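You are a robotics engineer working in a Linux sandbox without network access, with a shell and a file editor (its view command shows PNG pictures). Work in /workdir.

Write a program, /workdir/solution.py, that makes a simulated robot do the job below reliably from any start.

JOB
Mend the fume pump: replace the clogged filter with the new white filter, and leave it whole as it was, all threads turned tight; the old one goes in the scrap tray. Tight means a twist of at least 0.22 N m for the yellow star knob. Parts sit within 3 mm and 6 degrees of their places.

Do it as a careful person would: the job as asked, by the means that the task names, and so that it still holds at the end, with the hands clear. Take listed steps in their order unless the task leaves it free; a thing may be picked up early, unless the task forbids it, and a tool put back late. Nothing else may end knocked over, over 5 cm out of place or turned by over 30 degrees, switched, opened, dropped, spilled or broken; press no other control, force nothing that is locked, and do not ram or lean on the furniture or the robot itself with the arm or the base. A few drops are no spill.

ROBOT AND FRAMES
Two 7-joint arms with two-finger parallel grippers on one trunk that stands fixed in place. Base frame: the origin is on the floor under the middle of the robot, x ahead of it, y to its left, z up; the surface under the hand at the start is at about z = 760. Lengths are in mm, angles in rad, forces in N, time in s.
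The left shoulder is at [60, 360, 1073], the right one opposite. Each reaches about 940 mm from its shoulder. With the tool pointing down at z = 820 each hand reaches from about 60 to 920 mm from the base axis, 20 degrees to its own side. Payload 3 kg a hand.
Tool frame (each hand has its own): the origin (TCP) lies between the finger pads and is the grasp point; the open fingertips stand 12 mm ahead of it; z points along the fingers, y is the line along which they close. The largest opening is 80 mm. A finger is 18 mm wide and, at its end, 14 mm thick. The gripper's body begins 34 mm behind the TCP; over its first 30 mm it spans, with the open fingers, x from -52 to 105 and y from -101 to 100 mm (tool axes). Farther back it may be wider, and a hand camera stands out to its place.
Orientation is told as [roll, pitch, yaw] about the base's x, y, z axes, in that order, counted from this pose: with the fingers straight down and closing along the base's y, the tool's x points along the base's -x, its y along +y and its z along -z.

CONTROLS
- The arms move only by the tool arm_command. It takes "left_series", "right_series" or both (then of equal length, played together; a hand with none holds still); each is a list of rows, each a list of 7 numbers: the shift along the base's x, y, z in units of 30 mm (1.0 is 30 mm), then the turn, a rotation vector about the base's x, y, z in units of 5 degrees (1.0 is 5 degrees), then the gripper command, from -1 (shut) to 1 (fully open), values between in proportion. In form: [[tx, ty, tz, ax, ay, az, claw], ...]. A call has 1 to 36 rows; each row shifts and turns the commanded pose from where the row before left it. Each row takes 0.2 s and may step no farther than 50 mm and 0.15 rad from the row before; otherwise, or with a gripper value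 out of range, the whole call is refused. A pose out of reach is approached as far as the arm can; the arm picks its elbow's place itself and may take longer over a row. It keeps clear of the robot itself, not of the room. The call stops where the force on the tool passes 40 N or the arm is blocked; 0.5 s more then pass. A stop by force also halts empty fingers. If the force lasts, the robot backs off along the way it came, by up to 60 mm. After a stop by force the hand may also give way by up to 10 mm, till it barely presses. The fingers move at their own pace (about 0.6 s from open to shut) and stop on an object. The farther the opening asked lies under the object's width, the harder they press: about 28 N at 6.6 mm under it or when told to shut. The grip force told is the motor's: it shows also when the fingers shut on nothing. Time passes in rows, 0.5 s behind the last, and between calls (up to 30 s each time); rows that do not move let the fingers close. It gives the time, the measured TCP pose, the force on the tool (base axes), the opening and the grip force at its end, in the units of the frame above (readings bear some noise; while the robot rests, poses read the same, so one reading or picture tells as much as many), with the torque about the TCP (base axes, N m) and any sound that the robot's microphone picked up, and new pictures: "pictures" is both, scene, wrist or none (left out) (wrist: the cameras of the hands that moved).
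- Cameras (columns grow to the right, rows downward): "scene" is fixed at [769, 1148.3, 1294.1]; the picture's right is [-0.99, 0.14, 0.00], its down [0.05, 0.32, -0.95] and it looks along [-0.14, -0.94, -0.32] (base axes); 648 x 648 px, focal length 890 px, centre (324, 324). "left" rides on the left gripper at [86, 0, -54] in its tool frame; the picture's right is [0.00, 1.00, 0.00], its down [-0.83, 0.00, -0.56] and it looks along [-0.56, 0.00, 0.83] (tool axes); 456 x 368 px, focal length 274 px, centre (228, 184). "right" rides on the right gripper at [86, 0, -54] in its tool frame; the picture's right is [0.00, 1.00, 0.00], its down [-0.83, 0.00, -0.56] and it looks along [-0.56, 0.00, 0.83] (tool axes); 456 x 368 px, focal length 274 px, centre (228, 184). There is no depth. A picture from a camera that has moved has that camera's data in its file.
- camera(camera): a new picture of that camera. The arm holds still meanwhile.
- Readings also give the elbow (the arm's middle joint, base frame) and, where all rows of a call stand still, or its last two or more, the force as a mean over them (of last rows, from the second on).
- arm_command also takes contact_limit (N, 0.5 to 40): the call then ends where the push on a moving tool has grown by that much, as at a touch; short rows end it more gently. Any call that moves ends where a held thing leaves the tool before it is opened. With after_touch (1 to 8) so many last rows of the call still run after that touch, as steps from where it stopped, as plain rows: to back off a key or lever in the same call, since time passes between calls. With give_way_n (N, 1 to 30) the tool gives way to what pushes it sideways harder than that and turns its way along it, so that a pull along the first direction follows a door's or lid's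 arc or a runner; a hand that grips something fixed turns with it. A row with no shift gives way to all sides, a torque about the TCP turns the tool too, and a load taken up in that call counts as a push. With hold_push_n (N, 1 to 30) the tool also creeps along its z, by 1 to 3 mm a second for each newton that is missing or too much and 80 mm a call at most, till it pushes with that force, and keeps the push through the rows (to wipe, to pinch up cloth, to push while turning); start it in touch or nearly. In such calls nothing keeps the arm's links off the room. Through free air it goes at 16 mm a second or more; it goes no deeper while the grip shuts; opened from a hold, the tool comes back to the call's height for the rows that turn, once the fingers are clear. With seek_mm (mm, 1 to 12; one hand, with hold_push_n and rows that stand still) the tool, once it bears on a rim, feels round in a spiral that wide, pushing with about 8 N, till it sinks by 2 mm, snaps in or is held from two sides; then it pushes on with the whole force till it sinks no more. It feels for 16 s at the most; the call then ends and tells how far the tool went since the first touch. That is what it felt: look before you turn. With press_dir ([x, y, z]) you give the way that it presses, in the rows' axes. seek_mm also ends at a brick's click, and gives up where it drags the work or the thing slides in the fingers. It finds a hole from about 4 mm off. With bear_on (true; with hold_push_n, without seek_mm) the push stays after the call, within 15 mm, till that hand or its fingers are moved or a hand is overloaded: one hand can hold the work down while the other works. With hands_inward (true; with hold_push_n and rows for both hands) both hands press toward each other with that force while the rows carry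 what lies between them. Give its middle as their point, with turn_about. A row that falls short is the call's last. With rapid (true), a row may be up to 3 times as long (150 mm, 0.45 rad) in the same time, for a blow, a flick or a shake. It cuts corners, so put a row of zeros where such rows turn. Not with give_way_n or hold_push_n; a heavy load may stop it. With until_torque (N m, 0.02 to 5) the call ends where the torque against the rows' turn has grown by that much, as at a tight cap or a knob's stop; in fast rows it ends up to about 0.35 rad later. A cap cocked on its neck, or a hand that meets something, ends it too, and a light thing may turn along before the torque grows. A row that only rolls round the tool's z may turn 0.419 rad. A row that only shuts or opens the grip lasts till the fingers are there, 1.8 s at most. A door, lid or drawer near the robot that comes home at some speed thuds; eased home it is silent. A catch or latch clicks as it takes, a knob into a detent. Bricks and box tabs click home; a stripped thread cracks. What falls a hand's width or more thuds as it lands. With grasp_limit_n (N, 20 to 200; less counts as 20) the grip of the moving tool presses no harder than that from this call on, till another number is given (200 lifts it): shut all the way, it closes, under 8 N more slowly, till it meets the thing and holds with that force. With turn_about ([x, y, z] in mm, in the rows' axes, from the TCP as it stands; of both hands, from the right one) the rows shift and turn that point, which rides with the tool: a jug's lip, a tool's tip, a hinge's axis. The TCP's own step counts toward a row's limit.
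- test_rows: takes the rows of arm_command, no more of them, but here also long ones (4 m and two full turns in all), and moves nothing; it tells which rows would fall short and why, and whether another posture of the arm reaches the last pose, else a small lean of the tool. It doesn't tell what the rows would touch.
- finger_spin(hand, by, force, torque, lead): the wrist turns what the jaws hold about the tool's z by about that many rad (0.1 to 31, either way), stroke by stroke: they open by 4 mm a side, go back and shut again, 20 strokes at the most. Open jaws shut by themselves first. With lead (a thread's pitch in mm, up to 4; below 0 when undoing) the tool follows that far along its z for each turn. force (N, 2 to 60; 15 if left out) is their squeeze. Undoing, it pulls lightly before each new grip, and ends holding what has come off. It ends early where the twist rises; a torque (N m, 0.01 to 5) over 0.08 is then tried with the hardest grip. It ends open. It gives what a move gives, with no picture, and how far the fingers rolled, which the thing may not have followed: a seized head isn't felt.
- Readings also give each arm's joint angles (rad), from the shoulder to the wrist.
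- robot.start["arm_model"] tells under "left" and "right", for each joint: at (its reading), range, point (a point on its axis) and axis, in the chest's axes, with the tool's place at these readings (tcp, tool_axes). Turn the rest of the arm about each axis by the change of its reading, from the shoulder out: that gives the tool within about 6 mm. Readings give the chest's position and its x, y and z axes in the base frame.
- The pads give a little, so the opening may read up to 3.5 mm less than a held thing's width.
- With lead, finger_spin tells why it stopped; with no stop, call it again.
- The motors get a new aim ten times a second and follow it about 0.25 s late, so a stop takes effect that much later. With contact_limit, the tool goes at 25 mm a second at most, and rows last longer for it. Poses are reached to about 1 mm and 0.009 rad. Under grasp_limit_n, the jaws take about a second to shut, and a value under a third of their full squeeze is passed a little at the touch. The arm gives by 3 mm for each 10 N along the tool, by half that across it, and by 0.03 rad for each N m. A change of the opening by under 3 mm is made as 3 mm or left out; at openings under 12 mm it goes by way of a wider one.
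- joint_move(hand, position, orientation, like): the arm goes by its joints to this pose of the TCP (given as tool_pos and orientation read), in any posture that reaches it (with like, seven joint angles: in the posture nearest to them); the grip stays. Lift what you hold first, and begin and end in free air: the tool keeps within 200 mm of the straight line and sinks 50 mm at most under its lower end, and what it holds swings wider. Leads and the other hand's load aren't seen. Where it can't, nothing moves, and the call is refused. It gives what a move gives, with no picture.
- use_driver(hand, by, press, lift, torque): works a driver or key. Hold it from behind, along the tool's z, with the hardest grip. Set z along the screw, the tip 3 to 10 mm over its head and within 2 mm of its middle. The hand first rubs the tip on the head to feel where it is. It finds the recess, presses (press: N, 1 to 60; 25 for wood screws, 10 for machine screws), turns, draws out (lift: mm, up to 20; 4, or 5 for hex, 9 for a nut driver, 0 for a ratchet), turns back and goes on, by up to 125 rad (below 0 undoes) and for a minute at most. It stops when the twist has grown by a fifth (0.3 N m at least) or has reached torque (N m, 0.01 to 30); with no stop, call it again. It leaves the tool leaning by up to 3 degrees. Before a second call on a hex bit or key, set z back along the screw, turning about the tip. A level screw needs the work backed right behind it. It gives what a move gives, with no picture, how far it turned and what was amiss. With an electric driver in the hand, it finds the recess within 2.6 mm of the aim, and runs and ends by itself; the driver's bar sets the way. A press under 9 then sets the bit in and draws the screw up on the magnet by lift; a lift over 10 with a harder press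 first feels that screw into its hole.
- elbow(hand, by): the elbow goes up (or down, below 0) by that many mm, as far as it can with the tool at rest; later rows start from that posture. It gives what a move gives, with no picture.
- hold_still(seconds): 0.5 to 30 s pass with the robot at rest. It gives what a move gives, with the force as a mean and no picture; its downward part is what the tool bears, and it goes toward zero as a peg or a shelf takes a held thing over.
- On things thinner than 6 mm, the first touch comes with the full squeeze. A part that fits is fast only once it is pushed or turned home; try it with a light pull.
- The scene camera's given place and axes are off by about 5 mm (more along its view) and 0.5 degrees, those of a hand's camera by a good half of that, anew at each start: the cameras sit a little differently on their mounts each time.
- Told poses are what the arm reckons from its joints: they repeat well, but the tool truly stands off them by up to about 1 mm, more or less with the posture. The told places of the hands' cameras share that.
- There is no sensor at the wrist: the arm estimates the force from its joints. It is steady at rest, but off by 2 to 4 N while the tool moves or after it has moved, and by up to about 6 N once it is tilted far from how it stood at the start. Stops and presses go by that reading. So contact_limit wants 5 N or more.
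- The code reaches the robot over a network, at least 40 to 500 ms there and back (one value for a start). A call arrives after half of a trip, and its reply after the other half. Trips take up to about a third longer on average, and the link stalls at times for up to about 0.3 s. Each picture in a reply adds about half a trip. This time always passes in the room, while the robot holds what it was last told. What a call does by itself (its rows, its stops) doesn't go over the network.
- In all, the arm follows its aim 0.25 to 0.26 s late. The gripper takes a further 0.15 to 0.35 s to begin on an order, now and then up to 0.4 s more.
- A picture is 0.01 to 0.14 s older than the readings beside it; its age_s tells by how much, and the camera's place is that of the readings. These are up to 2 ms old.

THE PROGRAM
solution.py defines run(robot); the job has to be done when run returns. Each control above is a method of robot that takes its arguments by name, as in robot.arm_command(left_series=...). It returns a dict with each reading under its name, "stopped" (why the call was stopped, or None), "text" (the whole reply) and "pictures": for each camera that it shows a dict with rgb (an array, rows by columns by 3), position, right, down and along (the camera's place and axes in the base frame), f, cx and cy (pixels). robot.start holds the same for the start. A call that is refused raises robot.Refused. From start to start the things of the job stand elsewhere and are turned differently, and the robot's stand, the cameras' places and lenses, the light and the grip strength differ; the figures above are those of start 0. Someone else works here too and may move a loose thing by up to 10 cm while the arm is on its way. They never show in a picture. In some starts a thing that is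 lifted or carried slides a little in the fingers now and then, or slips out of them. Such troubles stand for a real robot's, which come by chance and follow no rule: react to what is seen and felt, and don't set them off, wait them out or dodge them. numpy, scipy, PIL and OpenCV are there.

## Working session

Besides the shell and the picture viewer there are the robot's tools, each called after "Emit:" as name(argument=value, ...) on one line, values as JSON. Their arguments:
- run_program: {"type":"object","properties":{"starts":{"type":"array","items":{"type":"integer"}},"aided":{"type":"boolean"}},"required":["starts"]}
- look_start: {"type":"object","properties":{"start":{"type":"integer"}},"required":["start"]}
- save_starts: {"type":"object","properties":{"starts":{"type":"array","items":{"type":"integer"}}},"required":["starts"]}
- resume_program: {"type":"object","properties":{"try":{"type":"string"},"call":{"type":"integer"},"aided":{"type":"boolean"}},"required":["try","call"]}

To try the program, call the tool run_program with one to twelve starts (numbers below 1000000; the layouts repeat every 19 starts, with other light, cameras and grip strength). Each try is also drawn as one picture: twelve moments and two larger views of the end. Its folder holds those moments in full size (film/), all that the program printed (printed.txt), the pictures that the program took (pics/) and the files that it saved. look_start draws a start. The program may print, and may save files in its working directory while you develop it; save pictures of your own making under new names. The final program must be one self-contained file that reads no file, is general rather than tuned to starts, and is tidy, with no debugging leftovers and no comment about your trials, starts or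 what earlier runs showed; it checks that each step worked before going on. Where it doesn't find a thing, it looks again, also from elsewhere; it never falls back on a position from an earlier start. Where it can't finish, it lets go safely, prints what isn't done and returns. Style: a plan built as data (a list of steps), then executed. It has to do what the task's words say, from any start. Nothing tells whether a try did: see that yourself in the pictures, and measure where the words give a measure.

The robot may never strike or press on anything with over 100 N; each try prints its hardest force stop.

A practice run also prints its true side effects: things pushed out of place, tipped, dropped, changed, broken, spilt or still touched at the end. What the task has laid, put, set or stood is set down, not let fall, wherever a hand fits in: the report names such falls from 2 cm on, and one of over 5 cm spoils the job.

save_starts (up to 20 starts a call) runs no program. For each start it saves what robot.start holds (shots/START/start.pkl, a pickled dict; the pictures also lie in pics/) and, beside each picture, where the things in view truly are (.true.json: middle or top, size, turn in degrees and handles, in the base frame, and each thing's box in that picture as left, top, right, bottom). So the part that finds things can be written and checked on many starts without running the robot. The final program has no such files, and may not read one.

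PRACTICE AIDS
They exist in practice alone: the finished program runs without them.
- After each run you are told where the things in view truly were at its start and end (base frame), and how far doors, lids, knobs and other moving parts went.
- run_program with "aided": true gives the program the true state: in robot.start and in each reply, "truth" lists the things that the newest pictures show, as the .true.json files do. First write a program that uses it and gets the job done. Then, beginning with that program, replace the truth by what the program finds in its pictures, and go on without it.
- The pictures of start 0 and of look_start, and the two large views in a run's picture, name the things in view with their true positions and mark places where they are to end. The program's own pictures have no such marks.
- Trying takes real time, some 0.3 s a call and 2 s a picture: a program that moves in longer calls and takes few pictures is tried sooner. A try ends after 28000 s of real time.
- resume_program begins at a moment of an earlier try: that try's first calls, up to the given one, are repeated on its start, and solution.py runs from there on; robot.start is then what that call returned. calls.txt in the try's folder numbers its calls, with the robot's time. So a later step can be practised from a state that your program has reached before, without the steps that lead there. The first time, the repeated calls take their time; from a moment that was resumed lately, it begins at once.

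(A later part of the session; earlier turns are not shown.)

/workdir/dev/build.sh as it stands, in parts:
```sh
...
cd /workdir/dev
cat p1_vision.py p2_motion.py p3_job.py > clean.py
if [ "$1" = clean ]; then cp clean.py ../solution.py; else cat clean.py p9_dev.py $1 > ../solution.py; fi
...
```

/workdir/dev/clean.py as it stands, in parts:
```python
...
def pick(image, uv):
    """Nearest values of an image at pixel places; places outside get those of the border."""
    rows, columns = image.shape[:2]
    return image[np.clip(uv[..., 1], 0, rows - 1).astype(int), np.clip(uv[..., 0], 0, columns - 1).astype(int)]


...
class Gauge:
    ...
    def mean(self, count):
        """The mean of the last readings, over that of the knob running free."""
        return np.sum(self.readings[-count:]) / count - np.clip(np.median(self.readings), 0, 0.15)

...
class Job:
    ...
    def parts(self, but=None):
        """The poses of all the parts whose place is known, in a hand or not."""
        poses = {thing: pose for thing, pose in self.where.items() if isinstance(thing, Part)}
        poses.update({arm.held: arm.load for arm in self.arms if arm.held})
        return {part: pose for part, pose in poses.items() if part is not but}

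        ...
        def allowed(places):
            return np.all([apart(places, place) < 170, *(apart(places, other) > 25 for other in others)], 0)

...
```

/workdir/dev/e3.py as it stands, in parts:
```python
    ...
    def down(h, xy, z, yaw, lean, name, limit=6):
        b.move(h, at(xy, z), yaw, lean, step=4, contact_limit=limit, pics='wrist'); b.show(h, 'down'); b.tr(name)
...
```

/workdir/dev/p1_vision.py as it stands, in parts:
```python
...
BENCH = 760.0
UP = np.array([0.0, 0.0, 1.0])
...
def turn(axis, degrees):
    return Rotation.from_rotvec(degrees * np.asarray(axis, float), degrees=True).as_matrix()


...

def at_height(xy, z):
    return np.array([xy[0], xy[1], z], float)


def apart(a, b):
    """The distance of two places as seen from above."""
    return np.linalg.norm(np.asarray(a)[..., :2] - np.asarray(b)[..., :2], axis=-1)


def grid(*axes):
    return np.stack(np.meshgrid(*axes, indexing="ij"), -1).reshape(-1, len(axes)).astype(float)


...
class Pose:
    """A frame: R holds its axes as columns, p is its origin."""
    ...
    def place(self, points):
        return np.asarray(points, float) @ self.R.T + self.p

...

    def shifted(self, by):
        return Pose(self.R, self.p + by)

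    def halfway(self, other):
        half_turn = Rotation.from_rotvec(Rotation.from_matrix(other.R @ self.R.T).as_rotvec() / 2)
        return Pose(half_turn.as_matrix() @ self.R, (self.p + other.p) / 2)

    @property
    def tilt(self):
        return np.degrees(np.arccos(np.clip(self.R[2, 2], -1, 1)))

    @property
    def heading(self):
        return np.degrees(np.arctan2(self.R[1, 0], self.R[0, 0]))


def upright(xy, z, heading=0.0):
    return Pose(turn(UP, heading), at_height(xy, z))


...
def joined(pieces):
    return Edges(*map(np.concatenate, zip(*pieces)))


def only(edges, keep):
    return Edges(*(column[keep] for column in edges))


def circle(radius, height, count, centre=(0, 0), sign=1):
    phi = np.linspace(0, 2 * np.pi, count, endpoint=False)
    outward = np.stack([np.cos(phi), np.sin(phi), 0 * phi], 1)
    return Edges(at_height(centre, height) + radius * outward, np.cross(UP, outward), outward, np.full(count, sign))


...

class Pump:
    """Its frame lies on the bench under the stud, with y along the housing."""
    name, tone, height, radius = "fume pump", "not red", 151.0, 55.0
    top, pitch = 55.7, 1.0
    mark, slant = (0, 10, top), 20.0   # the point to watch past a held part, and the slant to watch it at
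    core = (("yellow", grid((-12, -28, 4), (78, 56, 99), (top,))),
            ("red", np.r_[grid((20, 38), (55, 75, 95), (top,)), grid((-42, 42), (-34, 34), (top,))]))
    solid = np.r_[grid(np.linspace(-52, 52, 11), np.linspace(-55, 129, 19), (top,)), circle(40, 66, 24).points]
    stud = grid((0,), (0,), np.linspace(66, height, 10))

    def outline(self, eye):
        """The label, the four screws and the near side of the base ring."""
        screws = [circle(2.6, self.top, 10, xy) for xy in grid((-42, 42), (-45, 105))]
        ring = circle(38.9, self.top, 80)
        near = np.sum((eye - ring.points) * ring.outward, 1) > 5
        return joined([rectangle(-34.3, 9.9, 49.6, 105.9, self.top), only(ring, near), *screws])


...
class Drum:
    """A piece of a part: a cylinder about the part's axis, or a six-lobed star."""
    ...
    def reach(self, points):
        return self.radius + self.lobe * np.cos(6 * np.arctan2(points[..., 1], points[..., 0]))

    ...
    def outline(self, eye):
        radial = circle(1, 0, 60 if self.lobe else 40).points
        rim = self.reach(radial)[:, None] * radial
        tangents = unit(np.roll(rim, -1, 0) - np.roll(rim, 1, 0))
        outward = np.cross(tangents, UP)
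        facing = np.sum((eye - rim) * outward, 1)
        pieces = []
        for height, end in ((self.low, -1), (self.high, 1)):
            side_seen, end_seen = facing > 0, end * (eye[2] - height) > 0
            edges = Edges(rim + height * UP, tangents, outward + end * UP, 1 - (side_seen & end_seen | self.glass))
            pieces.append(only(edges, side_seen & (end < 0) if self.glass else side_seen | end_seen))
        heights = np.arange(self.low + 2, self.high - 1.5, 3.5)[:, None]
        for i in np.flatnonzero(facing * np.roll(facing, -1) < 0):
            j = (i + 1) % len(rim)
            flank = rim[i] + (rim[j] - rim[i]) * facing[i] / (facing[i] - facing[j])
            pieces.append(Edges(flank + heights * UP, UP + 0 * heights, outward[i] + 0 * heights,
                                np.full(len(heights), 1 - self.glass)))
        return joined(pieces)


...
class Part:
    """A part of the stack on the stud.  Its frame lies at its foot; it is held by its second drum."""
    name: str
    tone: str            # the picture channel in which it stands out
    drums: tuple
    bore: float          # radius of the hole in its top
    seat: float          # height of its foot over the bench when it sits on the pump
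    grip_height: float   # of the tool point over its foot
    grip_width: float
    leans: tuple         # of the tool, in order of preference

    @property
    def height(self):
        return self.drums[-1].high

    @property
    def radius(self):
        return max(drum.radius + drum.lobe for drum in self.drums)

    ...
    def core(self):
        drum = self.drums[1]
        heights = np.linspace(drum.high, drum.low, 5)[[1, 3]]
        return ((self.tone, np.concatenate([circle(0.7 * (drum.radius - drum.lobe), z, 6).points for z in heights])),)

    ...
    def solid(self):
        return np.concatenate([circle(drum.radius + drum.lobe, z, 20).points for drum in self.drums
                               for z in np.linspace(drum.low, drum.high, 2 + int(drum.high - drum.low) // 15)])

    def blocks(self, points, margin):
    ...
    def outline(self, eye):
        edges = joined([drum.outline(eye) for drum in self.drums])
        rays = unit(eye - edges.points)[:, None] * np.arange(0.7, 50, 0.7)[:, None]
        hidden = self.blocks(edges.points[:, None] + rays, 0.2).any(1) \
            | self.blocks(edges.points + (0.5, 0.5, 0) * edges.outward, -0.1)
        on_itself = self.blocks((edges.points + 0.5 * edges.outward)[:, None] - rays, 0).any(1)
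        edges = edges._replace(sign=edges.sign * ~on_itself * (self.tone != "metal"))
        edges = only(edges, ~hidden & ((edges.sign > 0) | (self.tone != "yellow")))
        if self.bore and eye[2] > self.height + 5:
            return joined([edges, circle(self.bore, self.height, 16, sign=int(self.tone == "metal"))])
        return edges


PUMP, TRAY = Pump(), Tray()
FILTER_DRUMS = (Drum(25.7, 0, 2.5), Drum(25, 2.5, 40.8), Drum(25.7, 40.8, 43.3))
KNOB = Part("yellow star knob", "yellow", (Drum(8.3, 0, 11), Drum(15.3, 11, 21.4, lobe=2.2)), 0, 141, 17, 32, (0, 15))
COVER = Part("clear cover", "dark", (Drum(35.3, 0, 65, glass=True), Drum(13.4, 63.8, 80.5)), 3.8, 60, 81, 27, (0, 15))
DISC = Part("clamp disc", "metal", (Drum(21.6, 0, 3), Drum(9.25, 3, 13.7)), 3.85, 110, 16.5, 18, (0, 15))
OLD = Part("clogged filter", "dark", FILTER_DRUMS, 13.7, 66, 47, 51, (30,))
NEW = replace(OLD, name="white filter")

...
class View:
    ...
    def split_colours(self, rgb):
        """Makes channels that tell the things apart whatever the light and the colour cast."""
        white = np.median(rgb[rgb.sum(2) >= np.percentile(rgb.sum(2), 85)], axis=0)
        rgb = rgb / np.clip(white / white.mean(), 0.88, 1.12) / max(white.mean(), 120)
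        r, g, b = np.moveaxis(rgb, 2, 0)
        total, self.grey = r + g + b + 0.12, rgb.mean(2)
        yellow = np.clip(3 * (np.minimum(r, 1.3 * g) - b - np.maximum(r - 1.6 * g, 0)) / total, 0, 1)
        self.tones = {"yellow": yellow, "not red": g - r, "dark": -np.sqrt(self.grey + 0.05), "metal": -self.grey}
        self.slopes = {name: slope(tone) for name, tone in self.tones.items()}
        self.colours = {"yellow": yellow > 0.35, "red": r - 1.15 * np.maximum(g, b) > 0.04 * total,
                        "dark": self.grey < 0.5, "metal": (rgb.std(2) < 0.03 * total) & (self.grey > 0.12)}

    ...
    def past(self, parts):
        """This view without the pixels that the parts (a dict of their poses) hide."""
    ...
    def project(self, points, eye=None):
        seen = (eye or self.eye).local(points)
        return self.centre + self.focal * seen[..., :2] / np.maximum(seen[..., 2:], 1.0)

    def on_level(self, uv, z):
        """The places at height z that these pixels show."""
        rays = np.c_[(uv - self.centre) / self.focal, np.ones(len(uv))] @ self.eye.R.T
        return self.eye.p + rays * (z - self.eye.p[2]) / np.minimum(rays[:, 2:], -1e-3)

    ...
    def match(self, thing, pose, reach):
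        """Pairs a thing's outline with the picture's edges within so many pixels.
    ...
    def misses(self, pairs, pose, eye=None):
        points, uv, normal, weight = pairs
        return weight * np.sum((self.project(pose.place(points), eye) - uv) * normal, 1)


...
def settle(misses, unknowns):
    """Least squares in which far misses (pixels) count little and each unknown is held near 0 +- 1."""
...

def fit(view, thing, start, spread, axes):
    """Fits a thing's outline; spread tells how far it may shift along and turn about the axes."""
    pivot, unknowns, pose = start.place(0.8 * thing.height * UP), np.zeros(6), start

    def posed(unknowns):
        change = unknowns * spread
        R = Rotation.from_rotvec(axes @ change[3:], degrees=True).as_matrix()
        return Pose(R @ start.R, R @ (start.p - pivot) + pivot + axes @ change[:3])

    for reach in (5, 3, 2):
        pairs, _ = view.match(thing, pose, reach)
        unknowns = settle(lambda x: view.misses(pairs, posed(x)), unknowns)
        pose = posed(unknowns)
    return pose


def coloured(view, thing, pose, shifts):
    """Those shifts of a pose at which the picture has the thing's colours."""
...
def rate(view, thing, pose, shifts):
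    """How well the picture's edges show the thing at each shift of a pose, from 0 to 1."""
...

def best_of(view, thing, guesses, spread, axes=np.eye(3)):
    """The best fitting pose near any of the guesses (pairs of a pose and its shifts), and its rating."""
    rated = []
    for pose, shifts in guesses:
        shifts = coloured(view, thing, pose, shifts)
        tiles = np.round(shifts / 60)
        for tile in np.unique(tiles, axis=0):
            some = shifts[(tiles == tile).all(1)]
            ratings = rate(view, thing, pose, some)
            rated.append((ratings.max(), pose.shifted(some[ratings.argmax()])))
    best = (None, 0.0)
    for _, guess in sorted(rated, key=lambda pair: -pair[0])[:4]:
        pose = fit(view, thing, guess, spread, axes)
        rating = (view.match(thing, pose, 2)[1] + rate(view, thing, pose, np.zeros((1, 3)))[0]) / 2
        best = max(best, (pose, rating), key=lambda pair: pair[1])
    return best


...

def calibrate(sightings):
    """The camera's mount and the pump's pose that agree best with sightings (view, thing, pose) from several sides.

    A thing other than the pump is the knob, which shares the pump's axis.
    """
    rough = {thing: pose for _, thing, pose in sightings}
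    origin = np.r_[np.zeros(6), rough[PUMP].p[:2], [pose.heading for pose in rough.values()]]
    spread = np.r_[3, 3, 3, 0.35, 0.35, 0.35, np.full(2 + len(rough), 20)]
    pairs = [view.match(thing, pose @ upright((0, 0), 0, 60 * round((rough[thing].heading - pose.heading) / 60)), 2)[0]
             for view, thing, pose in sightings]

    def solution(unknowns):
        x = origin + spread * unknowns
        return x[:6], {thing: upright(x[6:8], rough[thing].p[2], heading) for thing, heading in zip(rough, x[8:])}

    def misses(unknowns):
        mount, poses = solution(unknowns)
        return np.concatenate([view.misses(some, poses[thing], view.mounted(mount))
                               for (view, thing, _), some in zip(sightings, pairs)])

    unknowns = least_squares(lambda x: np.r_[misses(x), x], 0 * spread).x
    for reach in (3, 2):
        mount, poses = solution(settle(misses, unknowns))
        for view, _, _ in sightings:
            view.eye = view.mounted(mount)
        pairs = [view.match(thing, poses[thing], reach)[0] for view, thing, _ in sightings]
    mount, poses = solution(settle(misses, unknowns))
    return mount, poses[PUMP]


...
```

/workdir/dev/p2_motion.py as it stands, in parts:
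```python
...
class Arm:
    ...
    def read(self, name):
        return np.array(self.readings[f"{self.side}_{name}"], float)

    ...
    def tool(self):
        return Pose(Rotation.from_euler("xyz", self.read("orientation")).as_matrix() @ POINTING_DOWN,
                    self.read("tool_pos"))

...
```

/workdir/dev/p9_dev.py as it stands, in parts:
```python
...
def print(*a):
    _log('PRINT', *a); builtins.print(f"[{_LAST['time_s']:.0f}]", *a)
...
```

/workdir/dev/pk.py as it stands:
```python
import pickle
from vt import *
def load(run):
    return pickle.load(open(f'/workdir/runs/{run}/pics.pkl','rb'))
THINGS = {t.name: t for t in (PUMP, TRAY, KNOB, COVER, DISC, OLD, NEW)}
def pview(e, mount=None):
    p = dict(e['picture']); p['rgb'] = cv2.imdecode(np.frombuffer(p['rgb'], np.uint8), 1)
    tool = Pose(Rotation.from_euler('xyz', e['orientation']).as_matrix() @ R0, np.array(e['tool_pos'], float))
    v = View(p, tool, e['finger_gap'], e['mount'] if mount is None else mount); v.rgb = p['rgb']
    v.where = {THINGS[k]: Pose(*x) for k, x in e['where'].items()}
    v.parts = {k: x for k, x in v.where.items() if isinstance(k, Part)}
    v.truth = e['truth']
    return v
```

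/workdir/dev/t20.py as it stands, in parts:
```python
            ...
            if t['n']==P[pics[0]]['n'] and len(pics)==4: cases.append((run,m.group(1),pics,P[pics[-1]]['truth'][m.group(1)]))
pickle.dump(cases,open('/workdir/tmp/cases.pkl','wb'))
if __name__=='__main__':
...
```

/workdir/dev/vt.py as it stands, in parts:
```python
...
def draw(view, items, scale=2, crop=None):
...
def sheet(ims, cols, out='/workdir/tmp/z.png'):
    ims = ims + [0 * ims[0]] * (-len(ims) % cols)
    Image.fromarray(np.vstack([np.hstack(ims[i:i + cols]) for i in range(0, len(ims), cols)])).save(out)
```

View /workdir/tmp/z.png

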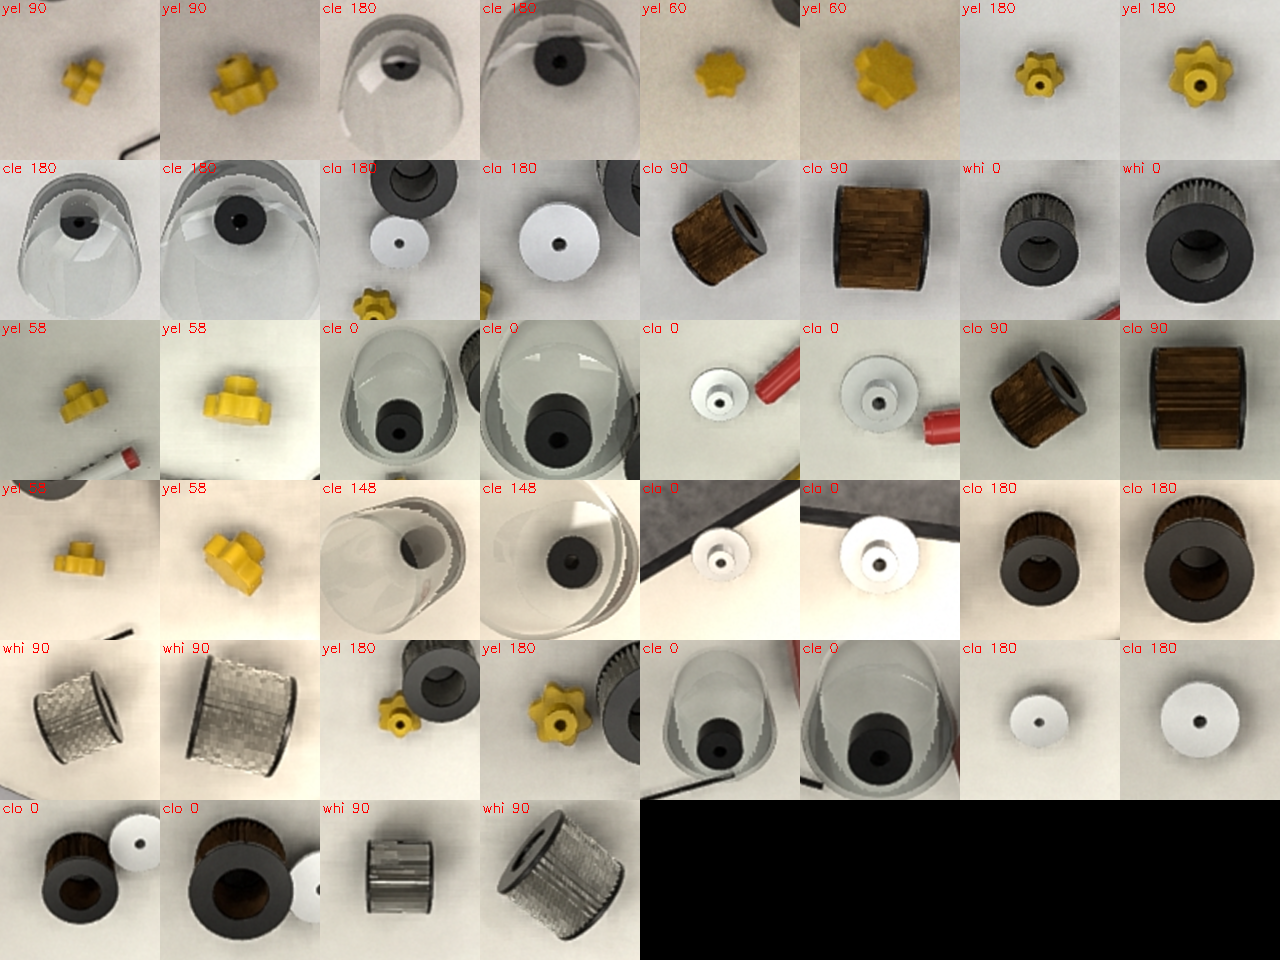

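```bash
cd /workdir/dev; python3 - <<'E'
s=open('p1_vision.py').read()
def rep(a,b):
    global s
    assert s.count(a)==1,(s.count(a),a)
    s=s.replace(a,b)
rep('''    @property
    def heading(self):
        return np.degrees(np.arctan2(self.R[1, 0], self.R[0, 0]))
''','''    @property
    def heading(self):
        return direction(self.R[:, 0])
''')
rep('''def at_height(xy, z):''','''def direction(v):
    return np.degrees(np.arctan2(v[1], v[0]))


def at_height(xy, z):''')
rep('''            pieces.append(only(edges, side_seen & (end < 0) if self.glass else side_seen | end_seen))''',
'''            pieces.append(only(edges, (side_seen | end_seen) & (end < 0 or not self.glass)))''')
rep('''    """A part of the stack on the stud.  Its frame lies at its foot; it is held by its second drum."""
''','''    """A part of the stack on the stud.  Its frame lies at its foot.

    It is held by its second drum, and by its first when it lies upside down.
    """
''')
rep('''    bore: float          # radius of the hole in its top
    seat: float          # height of its foot over the bench when it sits on the pump
    grip_height: float   # of the tool point over its foot
    grip_width: float
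    leans: tuple         # of the tool, in order of preference
''','''    bore: float          # radius of the hole through it
    seat: float          # height of its foot over the bench when it sits on the pump
    tilts: tuple         # at which it can come to rest
    grip_height: float   # of the tool point over its foot
    grip_width: float
    leans: tuple         # of the tool, in order of preference
    foot_grip: float     # how far the fingertips pass its foot when it lies upside down
''')
rep('''        return np.concatenate([circle(drum.radius + drum.lobe, z, 20).points for drum in self.drums
                               for z in np.linspace(drum.low, drum.high, 2 + int(drum.high - drum.low) // 15)])
''','''        return np.concatenate([drum.rim(24) + z * UP for drum in self.drums
                               for z in np.linspace(drum.low, drum.high, 2 + int(drum.high - drum.low) // 15)])

    def lowest(self, pose):
        return pose.place(self.solid)[:, 2].min()

    def rests(self, level):
        """The poses over the origin in which it can lie on a level."""
        poses = [Pose(turn(UP, heading) @ turn((1, 0, 0), tilt), np.zeros(3)) for tilt in self.tilts
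                 for heading in (range(0, 360, 12) if tilt % 180 else headings(self))]
        return [pose.shifted((level - self.lowest(pose)) * UP) for pose in poses]
''')
rep('''    def outline(self, eye):
        radial = circle(1, 0, 60 if self.lobe else 40).points
        rim = self.reach(radial)[:, None] * radial
''','''    def rim(self, count):
        radial = circle(1, 0, count).points
        return self.reach(radial)[:, None] * radial

    def outline(self, eye):
        rim = self.rim(60 if self.lobe else 40)
''')
rep('''        if self.bore and eye[2] > self.height + 5:
            return joined([edges, circle(self.bore, self.height, 16, sign=int(self.tone == "metal"))])
''','''        if self.bore and not -5 < eye[2] < self.height + 5:
            end = self.height * (eye[2] > 0) if not self.drums[0].glass else np.clip(eye[2], self.drums[1].low, self.height)
            return joined([edges, circle(self.bore, end, 16, sign=int(self.tone == "metal"))])
''')
rep('''KNOB = Part("yellow star knob", "yellow", (Drum(8.3, 0, 11), Drum(15.3, 11, 21.4, lobe=2.2)), 0, 141, 17, 32, (0, 15))
COVER = Part("clear cover", "dark", (Drum(35.3, 0, 65, glass=True), Drum(13.4, 63.8, 80.5)), 3.8, 60, 81, 27, (0, 15))
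DISC = Part("clamp disc", "metal", (Drum(21.6, 0, 3), Drum(9.25, 3, 13.7)), 3.85, 110, 16.5, 18, (0, 15))
OLD = Part("clogged filter", "dark", FILTER_DRUMS, 13.7, 66, 47, 51, (30,))
''','''KNOB = Part("yellow star knob", "yellow", (Drum(8.3, 0, 11), Drum(15.3, 11, 21.4, lobe=2.2)), bore=0, seat=141,
            tilts=(0, 58, 90, 180), grip_height=17, grip_width=32, leans=(0, 15), foot_grip=8)
COVER = Part("clear cover", "dark", (Drum(35.3, 0, 65, glass=True), Drum(13.4, 63.8, 80.5)), bore=3.8, seat=60,
             tilts=(0, 90, 147, 180), grip_height=81, grip_width=27, leans=(0, 15), foot_grip=20)
DISC = Part("clamp disc", "metal", (Drum(21.6, 0, 3), Drum(9.25, 3, 13.7)), bore=3.85, seat=110,
            tilts=(0, 180), grip_height=16.5, grip_width=18, leans=(0, 15), foot_grip=5)
OLD = Part("clogged filter", "dark", (Drum(25.7, 0, 2.5), Drum(25, 2.5, 40.8), Drum(25.7, 40.8, 43.3)), bore=13.7,
           seat=66, tilts=(0, 90), grip_height=47, grip_width=51, leans=(30,), foot_grip=12)
''')
rep('''FILTER_DRUMS = (Drum(25.7, 0, 2.5), Drum(25, 2.5, 40.8), Drum(25.7, 40.8, 43.3))
''','')
rep('''def fit(view, thing, start, spread, axes):''','''def fit(views, thing, start, spread, axes):''')
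rep('''        pairs, _ = view.match(thing, pose, reach)
        unknowns = settle(lambda x: view.misses(pairs, posed(x)), unknowns)
''','''        pairs = {view: view.match(thing, pose, reach)[0] for view in views}
        unknowns = settle(lambda x: np.concatenate([view.misses(pairs[view], posed(x)) for view in views]), unknowns)
''')
a=s.index('def best_of('); b=s.index('def calibrate(')
s=s[:a]+'''def best_of(views, thing, guesses, spread, axes=np.eye(3)):
    """The best fitting pose near any of the guesses (pairs of a pose and its shifts), and its rating."""
    rated = []
    for pose, shifts in guesses:
        for view in views:
            shifts = coloured(view, thing, pose, shifts)
        tiles = np.round(shifts / 60)
        for tile in np.unique(tiles, axis=0):
            some = shifts[(tiles == tile).all(1)]
            ratings = sum(rate(view, thing, pose, some) for view in views)
            rated.append((ratings.max(), pose.shifted(some[ratings.argmax()])))
    fits = [(None, 0.0)]
    for _, guess in sorted(rated, key=lambda pair: -pair[0])[:4 * len(views)]:
        pose = fit(views, thing, guess, spread, axes)
        fits.append((pose, np.mean([(view.match(thing, pose, 2)[1], *rate(view, thing, pose, np.zeros((1, 3))))
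                                    for view in views])))
    return max(fits, key=lambda pair: pair[1])


def headings(thing):
    """The headings at which a standing thing looks different."""
    return {PUMP: range(0, 360, 4), TRAY: range(0, 180, 6), KNOB: range(0, 60, 12)}.get(thing, (0,))


def seek_near(view, thing, pose, radius=10):
    """Looks for a thing close to where it should be."""
    steps = np.arange(-radius, radius + 0.1, 1.0)
    turns = headings(thing) if thing is KNOB else (0,)
    guesses = [(pose @ upright((0, 0), 0, angle), grid(steps, steps, (0,))) for angle in turns]
    return best_of([view], thing, guesses, (5, 5, 0, 0, 0, 5))


def seek_wide(views, thing, rests, allowed):
    """Looks for a thing at rest in any of the ways given (poses over the origin), wherever it is allowed.

    One view takes the height and the tilt from the rest; more views measure them.
    """
    view, (colour, points) = views[0], thing.core[0]
    pixels = 2 * np.argwhere((view.colours[colour] * view.clear)[::2, ::2])[:, ::-1] + 0.5
    guesses = []
    for rest in rests:
        anchor = rest.place(points[0])
        shifts = view.on_level(pixels, anchor[2]) - anchor
        guesses.append((rest, shifts[allowed(rest.p + shifts) & (apart(anchor + shifts, view.eye.p) < 550)]))
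    return best_of(views, thing, guesses, (8, 8, 2, 3, 3, 8) if len(views) > 1 else (8, 8, 0, 0, 0, 8))


def seek_fallen(views, part, place, pump):
    """Looks round a place for a part that lies on the bench or on the pump, or is caught on the stud."""
    caught = [upright((0, 0), BENCH + z, heading) for heading in headings(part)
              for z in np.arange(part.seat, PUMP.height + 3, 3)]
    ways = ((part.rests(BENCH), lambda places: apart(places, place) < 200),
            (part.rests(BENCH + PUMP.top), lambda places: apart(places, pump.place((0, 37, 0))) < 110),
            (caught, lambda places: apart(places, pump.p) < 20))
    return max((seek_wide(views, part, *way) for way in ways), key=lambda pair: pair[1])


def seek_held(view, part, expected):
    """Looks for a part between the fingers.  It counts as slid or tipped only if that fits plainly better."""
    closing, axis = view.tool.R[:, 1], expected.R[:, 2]
    axes = np.column_stack([np.cross(closing, axis), closing, axis])
    spin, drops = 5 * (part is KNOB), np.arange(-14, 2.1, 0.8)
    firm = best_of([view], part, [(expected, np.zeros((1, 3)))], (0.7, 0.3, 0.1, 0.2, 0.3, spin), axes)
    slid = best_of([view], part, [(expected, drops[:, None] * axis)], (0.5, 0.3, 1, 0.2, 0.3, spin), axes)
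    shifts = grid(np.arange(-8, 8.1, 0.8), (0,), drops) @ axes.T
    guesses = [(Pose(turn(closing, tip), view.tool.p) @ expected.shifted(-view.tool.p), shifts)
               for tip in range(-36, 37, 3)]
    tipped = best_of([view], part, guesses, (2, 0.3, 1, 0.3, 2, spin), axes)
    return (firm, slid, tipped)[np.argmax([firm[1], slid[1] - 0.05, tipped[1] - 0.13])]


'''+s[b:]
open('p1_vision.py','w').write(s)
E
cat > t21.py <<'E'
from pk import *
import sys
cases=pickle.load(open('/workdir/tmp/cases.pkl','rb'))
cases=[(r,n,p[1:3],t) for r,n,p,t in cases]
P=load('014_start113'); cases.append(('014_start113','clamp disc',[14,15],P[14]['truth']['clamp disc']))
cases.append(('014_start113','clamp disc',[14,16],P[14]['truth']['clamp disc']))
ims=[]
for i,(run,name,pics,t) in enumerate(cases):
    if len(sys.argv)>1 and str(i) not in sys.argv[1:]: continue
    P=load(run); part=THINGS[name]; vs=[pview(P[k]) for k in pics]; c=np.array(t['centre'],float)
    others={k:x for k,x in vs[0].parts.items() if k is not part and x.p[2]<800}
    ms=[v.past(others) for v in vs]
    t0=time.time(); pose,r=seek_fallen(ms,part,c+(50,40,0),vs[0].where[PUMP]); dt=time.time()-t0
    _,r2=seek_fallen([m.past({part:pose}) for m in ms],part,c+(50,40,0),vs[0].where[PUMP]) if pose else (0,0)
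    print(i,run,name,t['tilt'],'->',None if pose is None else (round(pose.tilt),(pose.place(part.height/2*UP)-c).round(1)),f'r={r:.2f} false={r2:.2f} {dt:.1f}s',flush=True)
    for v in ms:
        im=draw(v,[(part,pose)],scale=1.6,crop=(v.project(c),80)); cv2.putText(im,f"{i}",(2,12),0,0.45,(255,0,0),1); ims.append(im)
sheet(ims,8)
E
OMP_NUM_THREADS=1 python3 t21.py
```

```text
0 015_start0 yellow star knob 90 -> (85, array([ 1. ,  0.4, -1.9])) r=0.77 false=0.00 1.0s
1 015_start0 clear cover 180 -> (180, array([ 0.7,  0.2, -1. ])) r=0.75 false=0.43 1.6s
2 015_start1 yellow star knob 60 -> (61, array([ 0.1,  0.8, -1.4])) r=0.82 false=0.00 1.0s
3 015_start10 yellow star knob 180 -> (179, array([-0.1,  0.8, -0.3])) r=0.86 false=0.00 1.1s
4 015_start10 clear cover 180 -> (180, array([-0.2,  0.4,  0. ])) r=0.82 false=0.54 1.4s
5 015_start10 clamp disc 180 -> (179, array([-0.1,  0.2, -0.3])) r=0.92 false=0.50 2.9s
6 015_start10 clogged filter 90 -> (90, array([ 0.4,  0.4, -1.2])) r=0.85 false=0.35 1.7s
7 015_start10 white filter 0 -> (0, array([-0. ,  0. , -0.7])) r=0.87 false=0.40 2.2s
8 015_start11 yellow star knob 58 -> (61, array([ 1. ,  0.2, -2. ])) r=0.81 false=0.24 1.9s
9 015_start11 clear cover 0 -> (0, array([ 0.6, -0.4, -0.5])) r=0.84 false=0.48 12.5s
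10 015_start11 clamp disc 0 -> (1, array([ 0.1,  0.1, -1.4])) r=0.75 false=0.56 2.6s
11 015_start11 clogged filter 90 -> (90, array([ 0.4, -1.1, -0.9])) r=0.85 false=0.00 1.5s
12 015_start14 yellow star knob 58 -> (59, array([-0.7,  0.4, -1. ])) r=0.82 false=0.34 2.8s
13 015_start14 clear cover 148 -> (148, array([ 0.1,  0.4, -1.3])) r=0.79 false=0.44 1.7s
14 015_start14 clamp disc 0 -> (1, array([-0.1,  0.9, -0.7])) r=0.67 false=0.46 1.9s
15 015_start14 clogged filter 180 -> (1, array([-0.5,  0.6, -1.3])) r=0.92 false=0.36 2.5s
16 015_start14 white filter 90 -> None r=0.00 false=0.00 0.2s
17 015_start3 yellow star knob 180 -> (1, array([ -1.4,   0.9, -10.6])) r=0.82 false=0.45 2.8s
18 015_start3 clear cover 0 -> (0, array([-0.1, -0.2, -0.3])) r=0.84 false=0.42 16.9s
19 015_start3 clamp disc 180 -> (179, array([-0.9, -0.1, -0.7])) r=0.92 false=0.46 2.9s
20 015_start3 clogged filter 0 -> (0, array([-0.8,  0.9, -1.1])) r=0.91 false=0.34 3.4s
21 015_start3 white filter 90 -> (91, array([-2.3,  1.1, -3.8])) r=0.41 false=0.20 1.2s
22 014_start113 clamp disc 180 -> (178, array([ 0.9,  0.2, -0.7])) r=0.83 false=0.55 3.9s
23 014_start113 clamp disc 180 -> (179, array([ 0.3,  0.1, -1.1])) r=0.84 false=0.52 3.0s
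```

```bash
cd /workdir/dev; cat > t22.py <<'E'
from pk import *
cases=pickle.load(open('/workdir/tmp/cases.pkl','rb'))
for i in (16,21,7,6):
    run,name,pics,t=cases[i]; P=load(run)
    for k in pics:
        v=pview(P[k]); c=np.array(t['centre'],float)
        print(i,k,np.percentile(pick(v.grey,v.project(c+grid(*[np.arange(-12,13,3)]*3))),[10,50,75,90]), 'bench',np.percentile(pick(v.grey,v.project(at_height(c,760)+circle(60,0,40).points)),[10,50]))
E
python3 t22.py
```

```text
16 28 [0.46 0.51 0.58 0.63] bench [0.94 0.96]
16 29 [0.4  0.46 0.52 0.57] bench [0.84 0.94]
16 30 [0.25 0.51 0.56 0.61] bench [0.95 0.97]
16 31 [0.41 0.47 0.51 0.57] bench [0.85 0.96]
21 29 [0.42 0.5  0.53 0.6 ] bench [0.91 0.97]
21 30 [0.27 0.34 0.43 0.57] bench [0.85 0.88]
21 31 [0.25 0.47 0.52 0.55] bench [0.89 0.93]
21 32 [0.32 0.38 0.42 0.47] bench [0.85 0.9 ]
7 28 [0.13 0.24 0.38 0.4 ] bench [0.91 0.98]
7 29 [0.12 0.21 0.26 0.28] bench [0.79 0.84]
7 30 [0.09 0.31 0.37 0.39] bench [0.89 0.95]
7 31 [0.04 0.17 0.2  0.21] bench [0.79 0.86]
6 23 [0.16 0.2  0.23 0.25] bench [0.9  0.95]
6 24 [0.13 0.16 0.19 0.21] bench [0.81 0.91]
6 25 [0.16 0.2  0.23 0.26] bench [0.89 0.96]
6 26 [0.12 0.16 0.18 0.2 ] bench [0.87 0.89]
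```

```bash
cd /workdir/dev; python3 - <<'E'
s=open('p1_vision.py').read()
def rep(a,b):
    global s
    assert s.count(a)==1,(s.count(a),a)
    s=s.replace(a,b)
rep('"dark": self.grey < 0.5,','"dark": self.grey < 0.7,')
rep('''        fits.append((pose, np.mean([(view.match(thing, pose, 2)[1], *rate(view, thing, pose, np.zeros((1, 3))))
                                    for view in views])))
''','''        rating = np.mean([(view.match(thing, pose, 2)[1], *rate(view, thing, pose, np.zeros((1, 3)))) for view in views])
        fits.append((pose, rating - 0.05 * max(BENCH - 2.5 - lowest(thing, pose), 0)))
''')
rep('''    def lowest(self, pose):
        return pose.place(self.solid)[:, 2].min()

''','')
rep('self.lowest(pose)','lowest(self, pose)')
rep('''class Pump:''','''def lowest(thing, pose):
    return pose.place(thing.solid)[:, 2].min()


class Pump:''')
open('p1_vision.py','w').write(s)
E
OMP_NUM_THREADS=1 python3 t21.py 16 17 21 7 9 13 1 0 6 11 12 18
```

```text
0 015_start0 yellow star knob 90 -> (85, array([ 1. ,  0.4, -1.9])) r=0.77 false=0.00 1.5s
1 015_start0 clear cover 180 -> (180, array([ 0.7,  0.2, -1. ])) r=0.75 false=0.43 5.9s
6 015_start10 clogged filter 90 -> (90, array([ 0.4,  0.4, -1.2])) r=0.85 false=0.40 2.5s
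7 015_start10 white filter 0 -> (0, array([-0. ,  0. , -0.7])) r=0.87 false=0.38 3.8s
9 015_start11 clear cover 0 -> (0, array([ 0.6, -0.4, -0.5])) r=0.84 false=0.48 20.0s
11 015_start11 clogged filter 90 -> (90, array([ 0.4, -1.1, -0.9])) r=0.85 false=0.40 7.4s
12 015_start14 yellow star knob 58 -> (59, array([-0.7,  0.4, -1. ])) r=0.82 false=0.34 2.0s
13 015_start14 clear cover 148 -> (148, array([ 0.1,  0.4, -1.3])) r=0.79 false=0.44 5.4s
16 015_start14 white filter 90 -> (90, array([-0.2,  0.3, -1.4])) r=0.72 false=0.36 5.6s
17 015_start3 yellow star knob 180 -> (179, array([-1. ,  1.1, -0.5])) r=0.80 false=0.45 4.3s
18 015_start3 clear cover 0 -> (0, array([-0.1, -0.2, -0.3])) r=0.84 false=0.41 23.9s
21 015_start3 white filter 90 -> (90, array([-1.1,  0.7, -1.9])) r=0.75 false=0.31 5.7s
```

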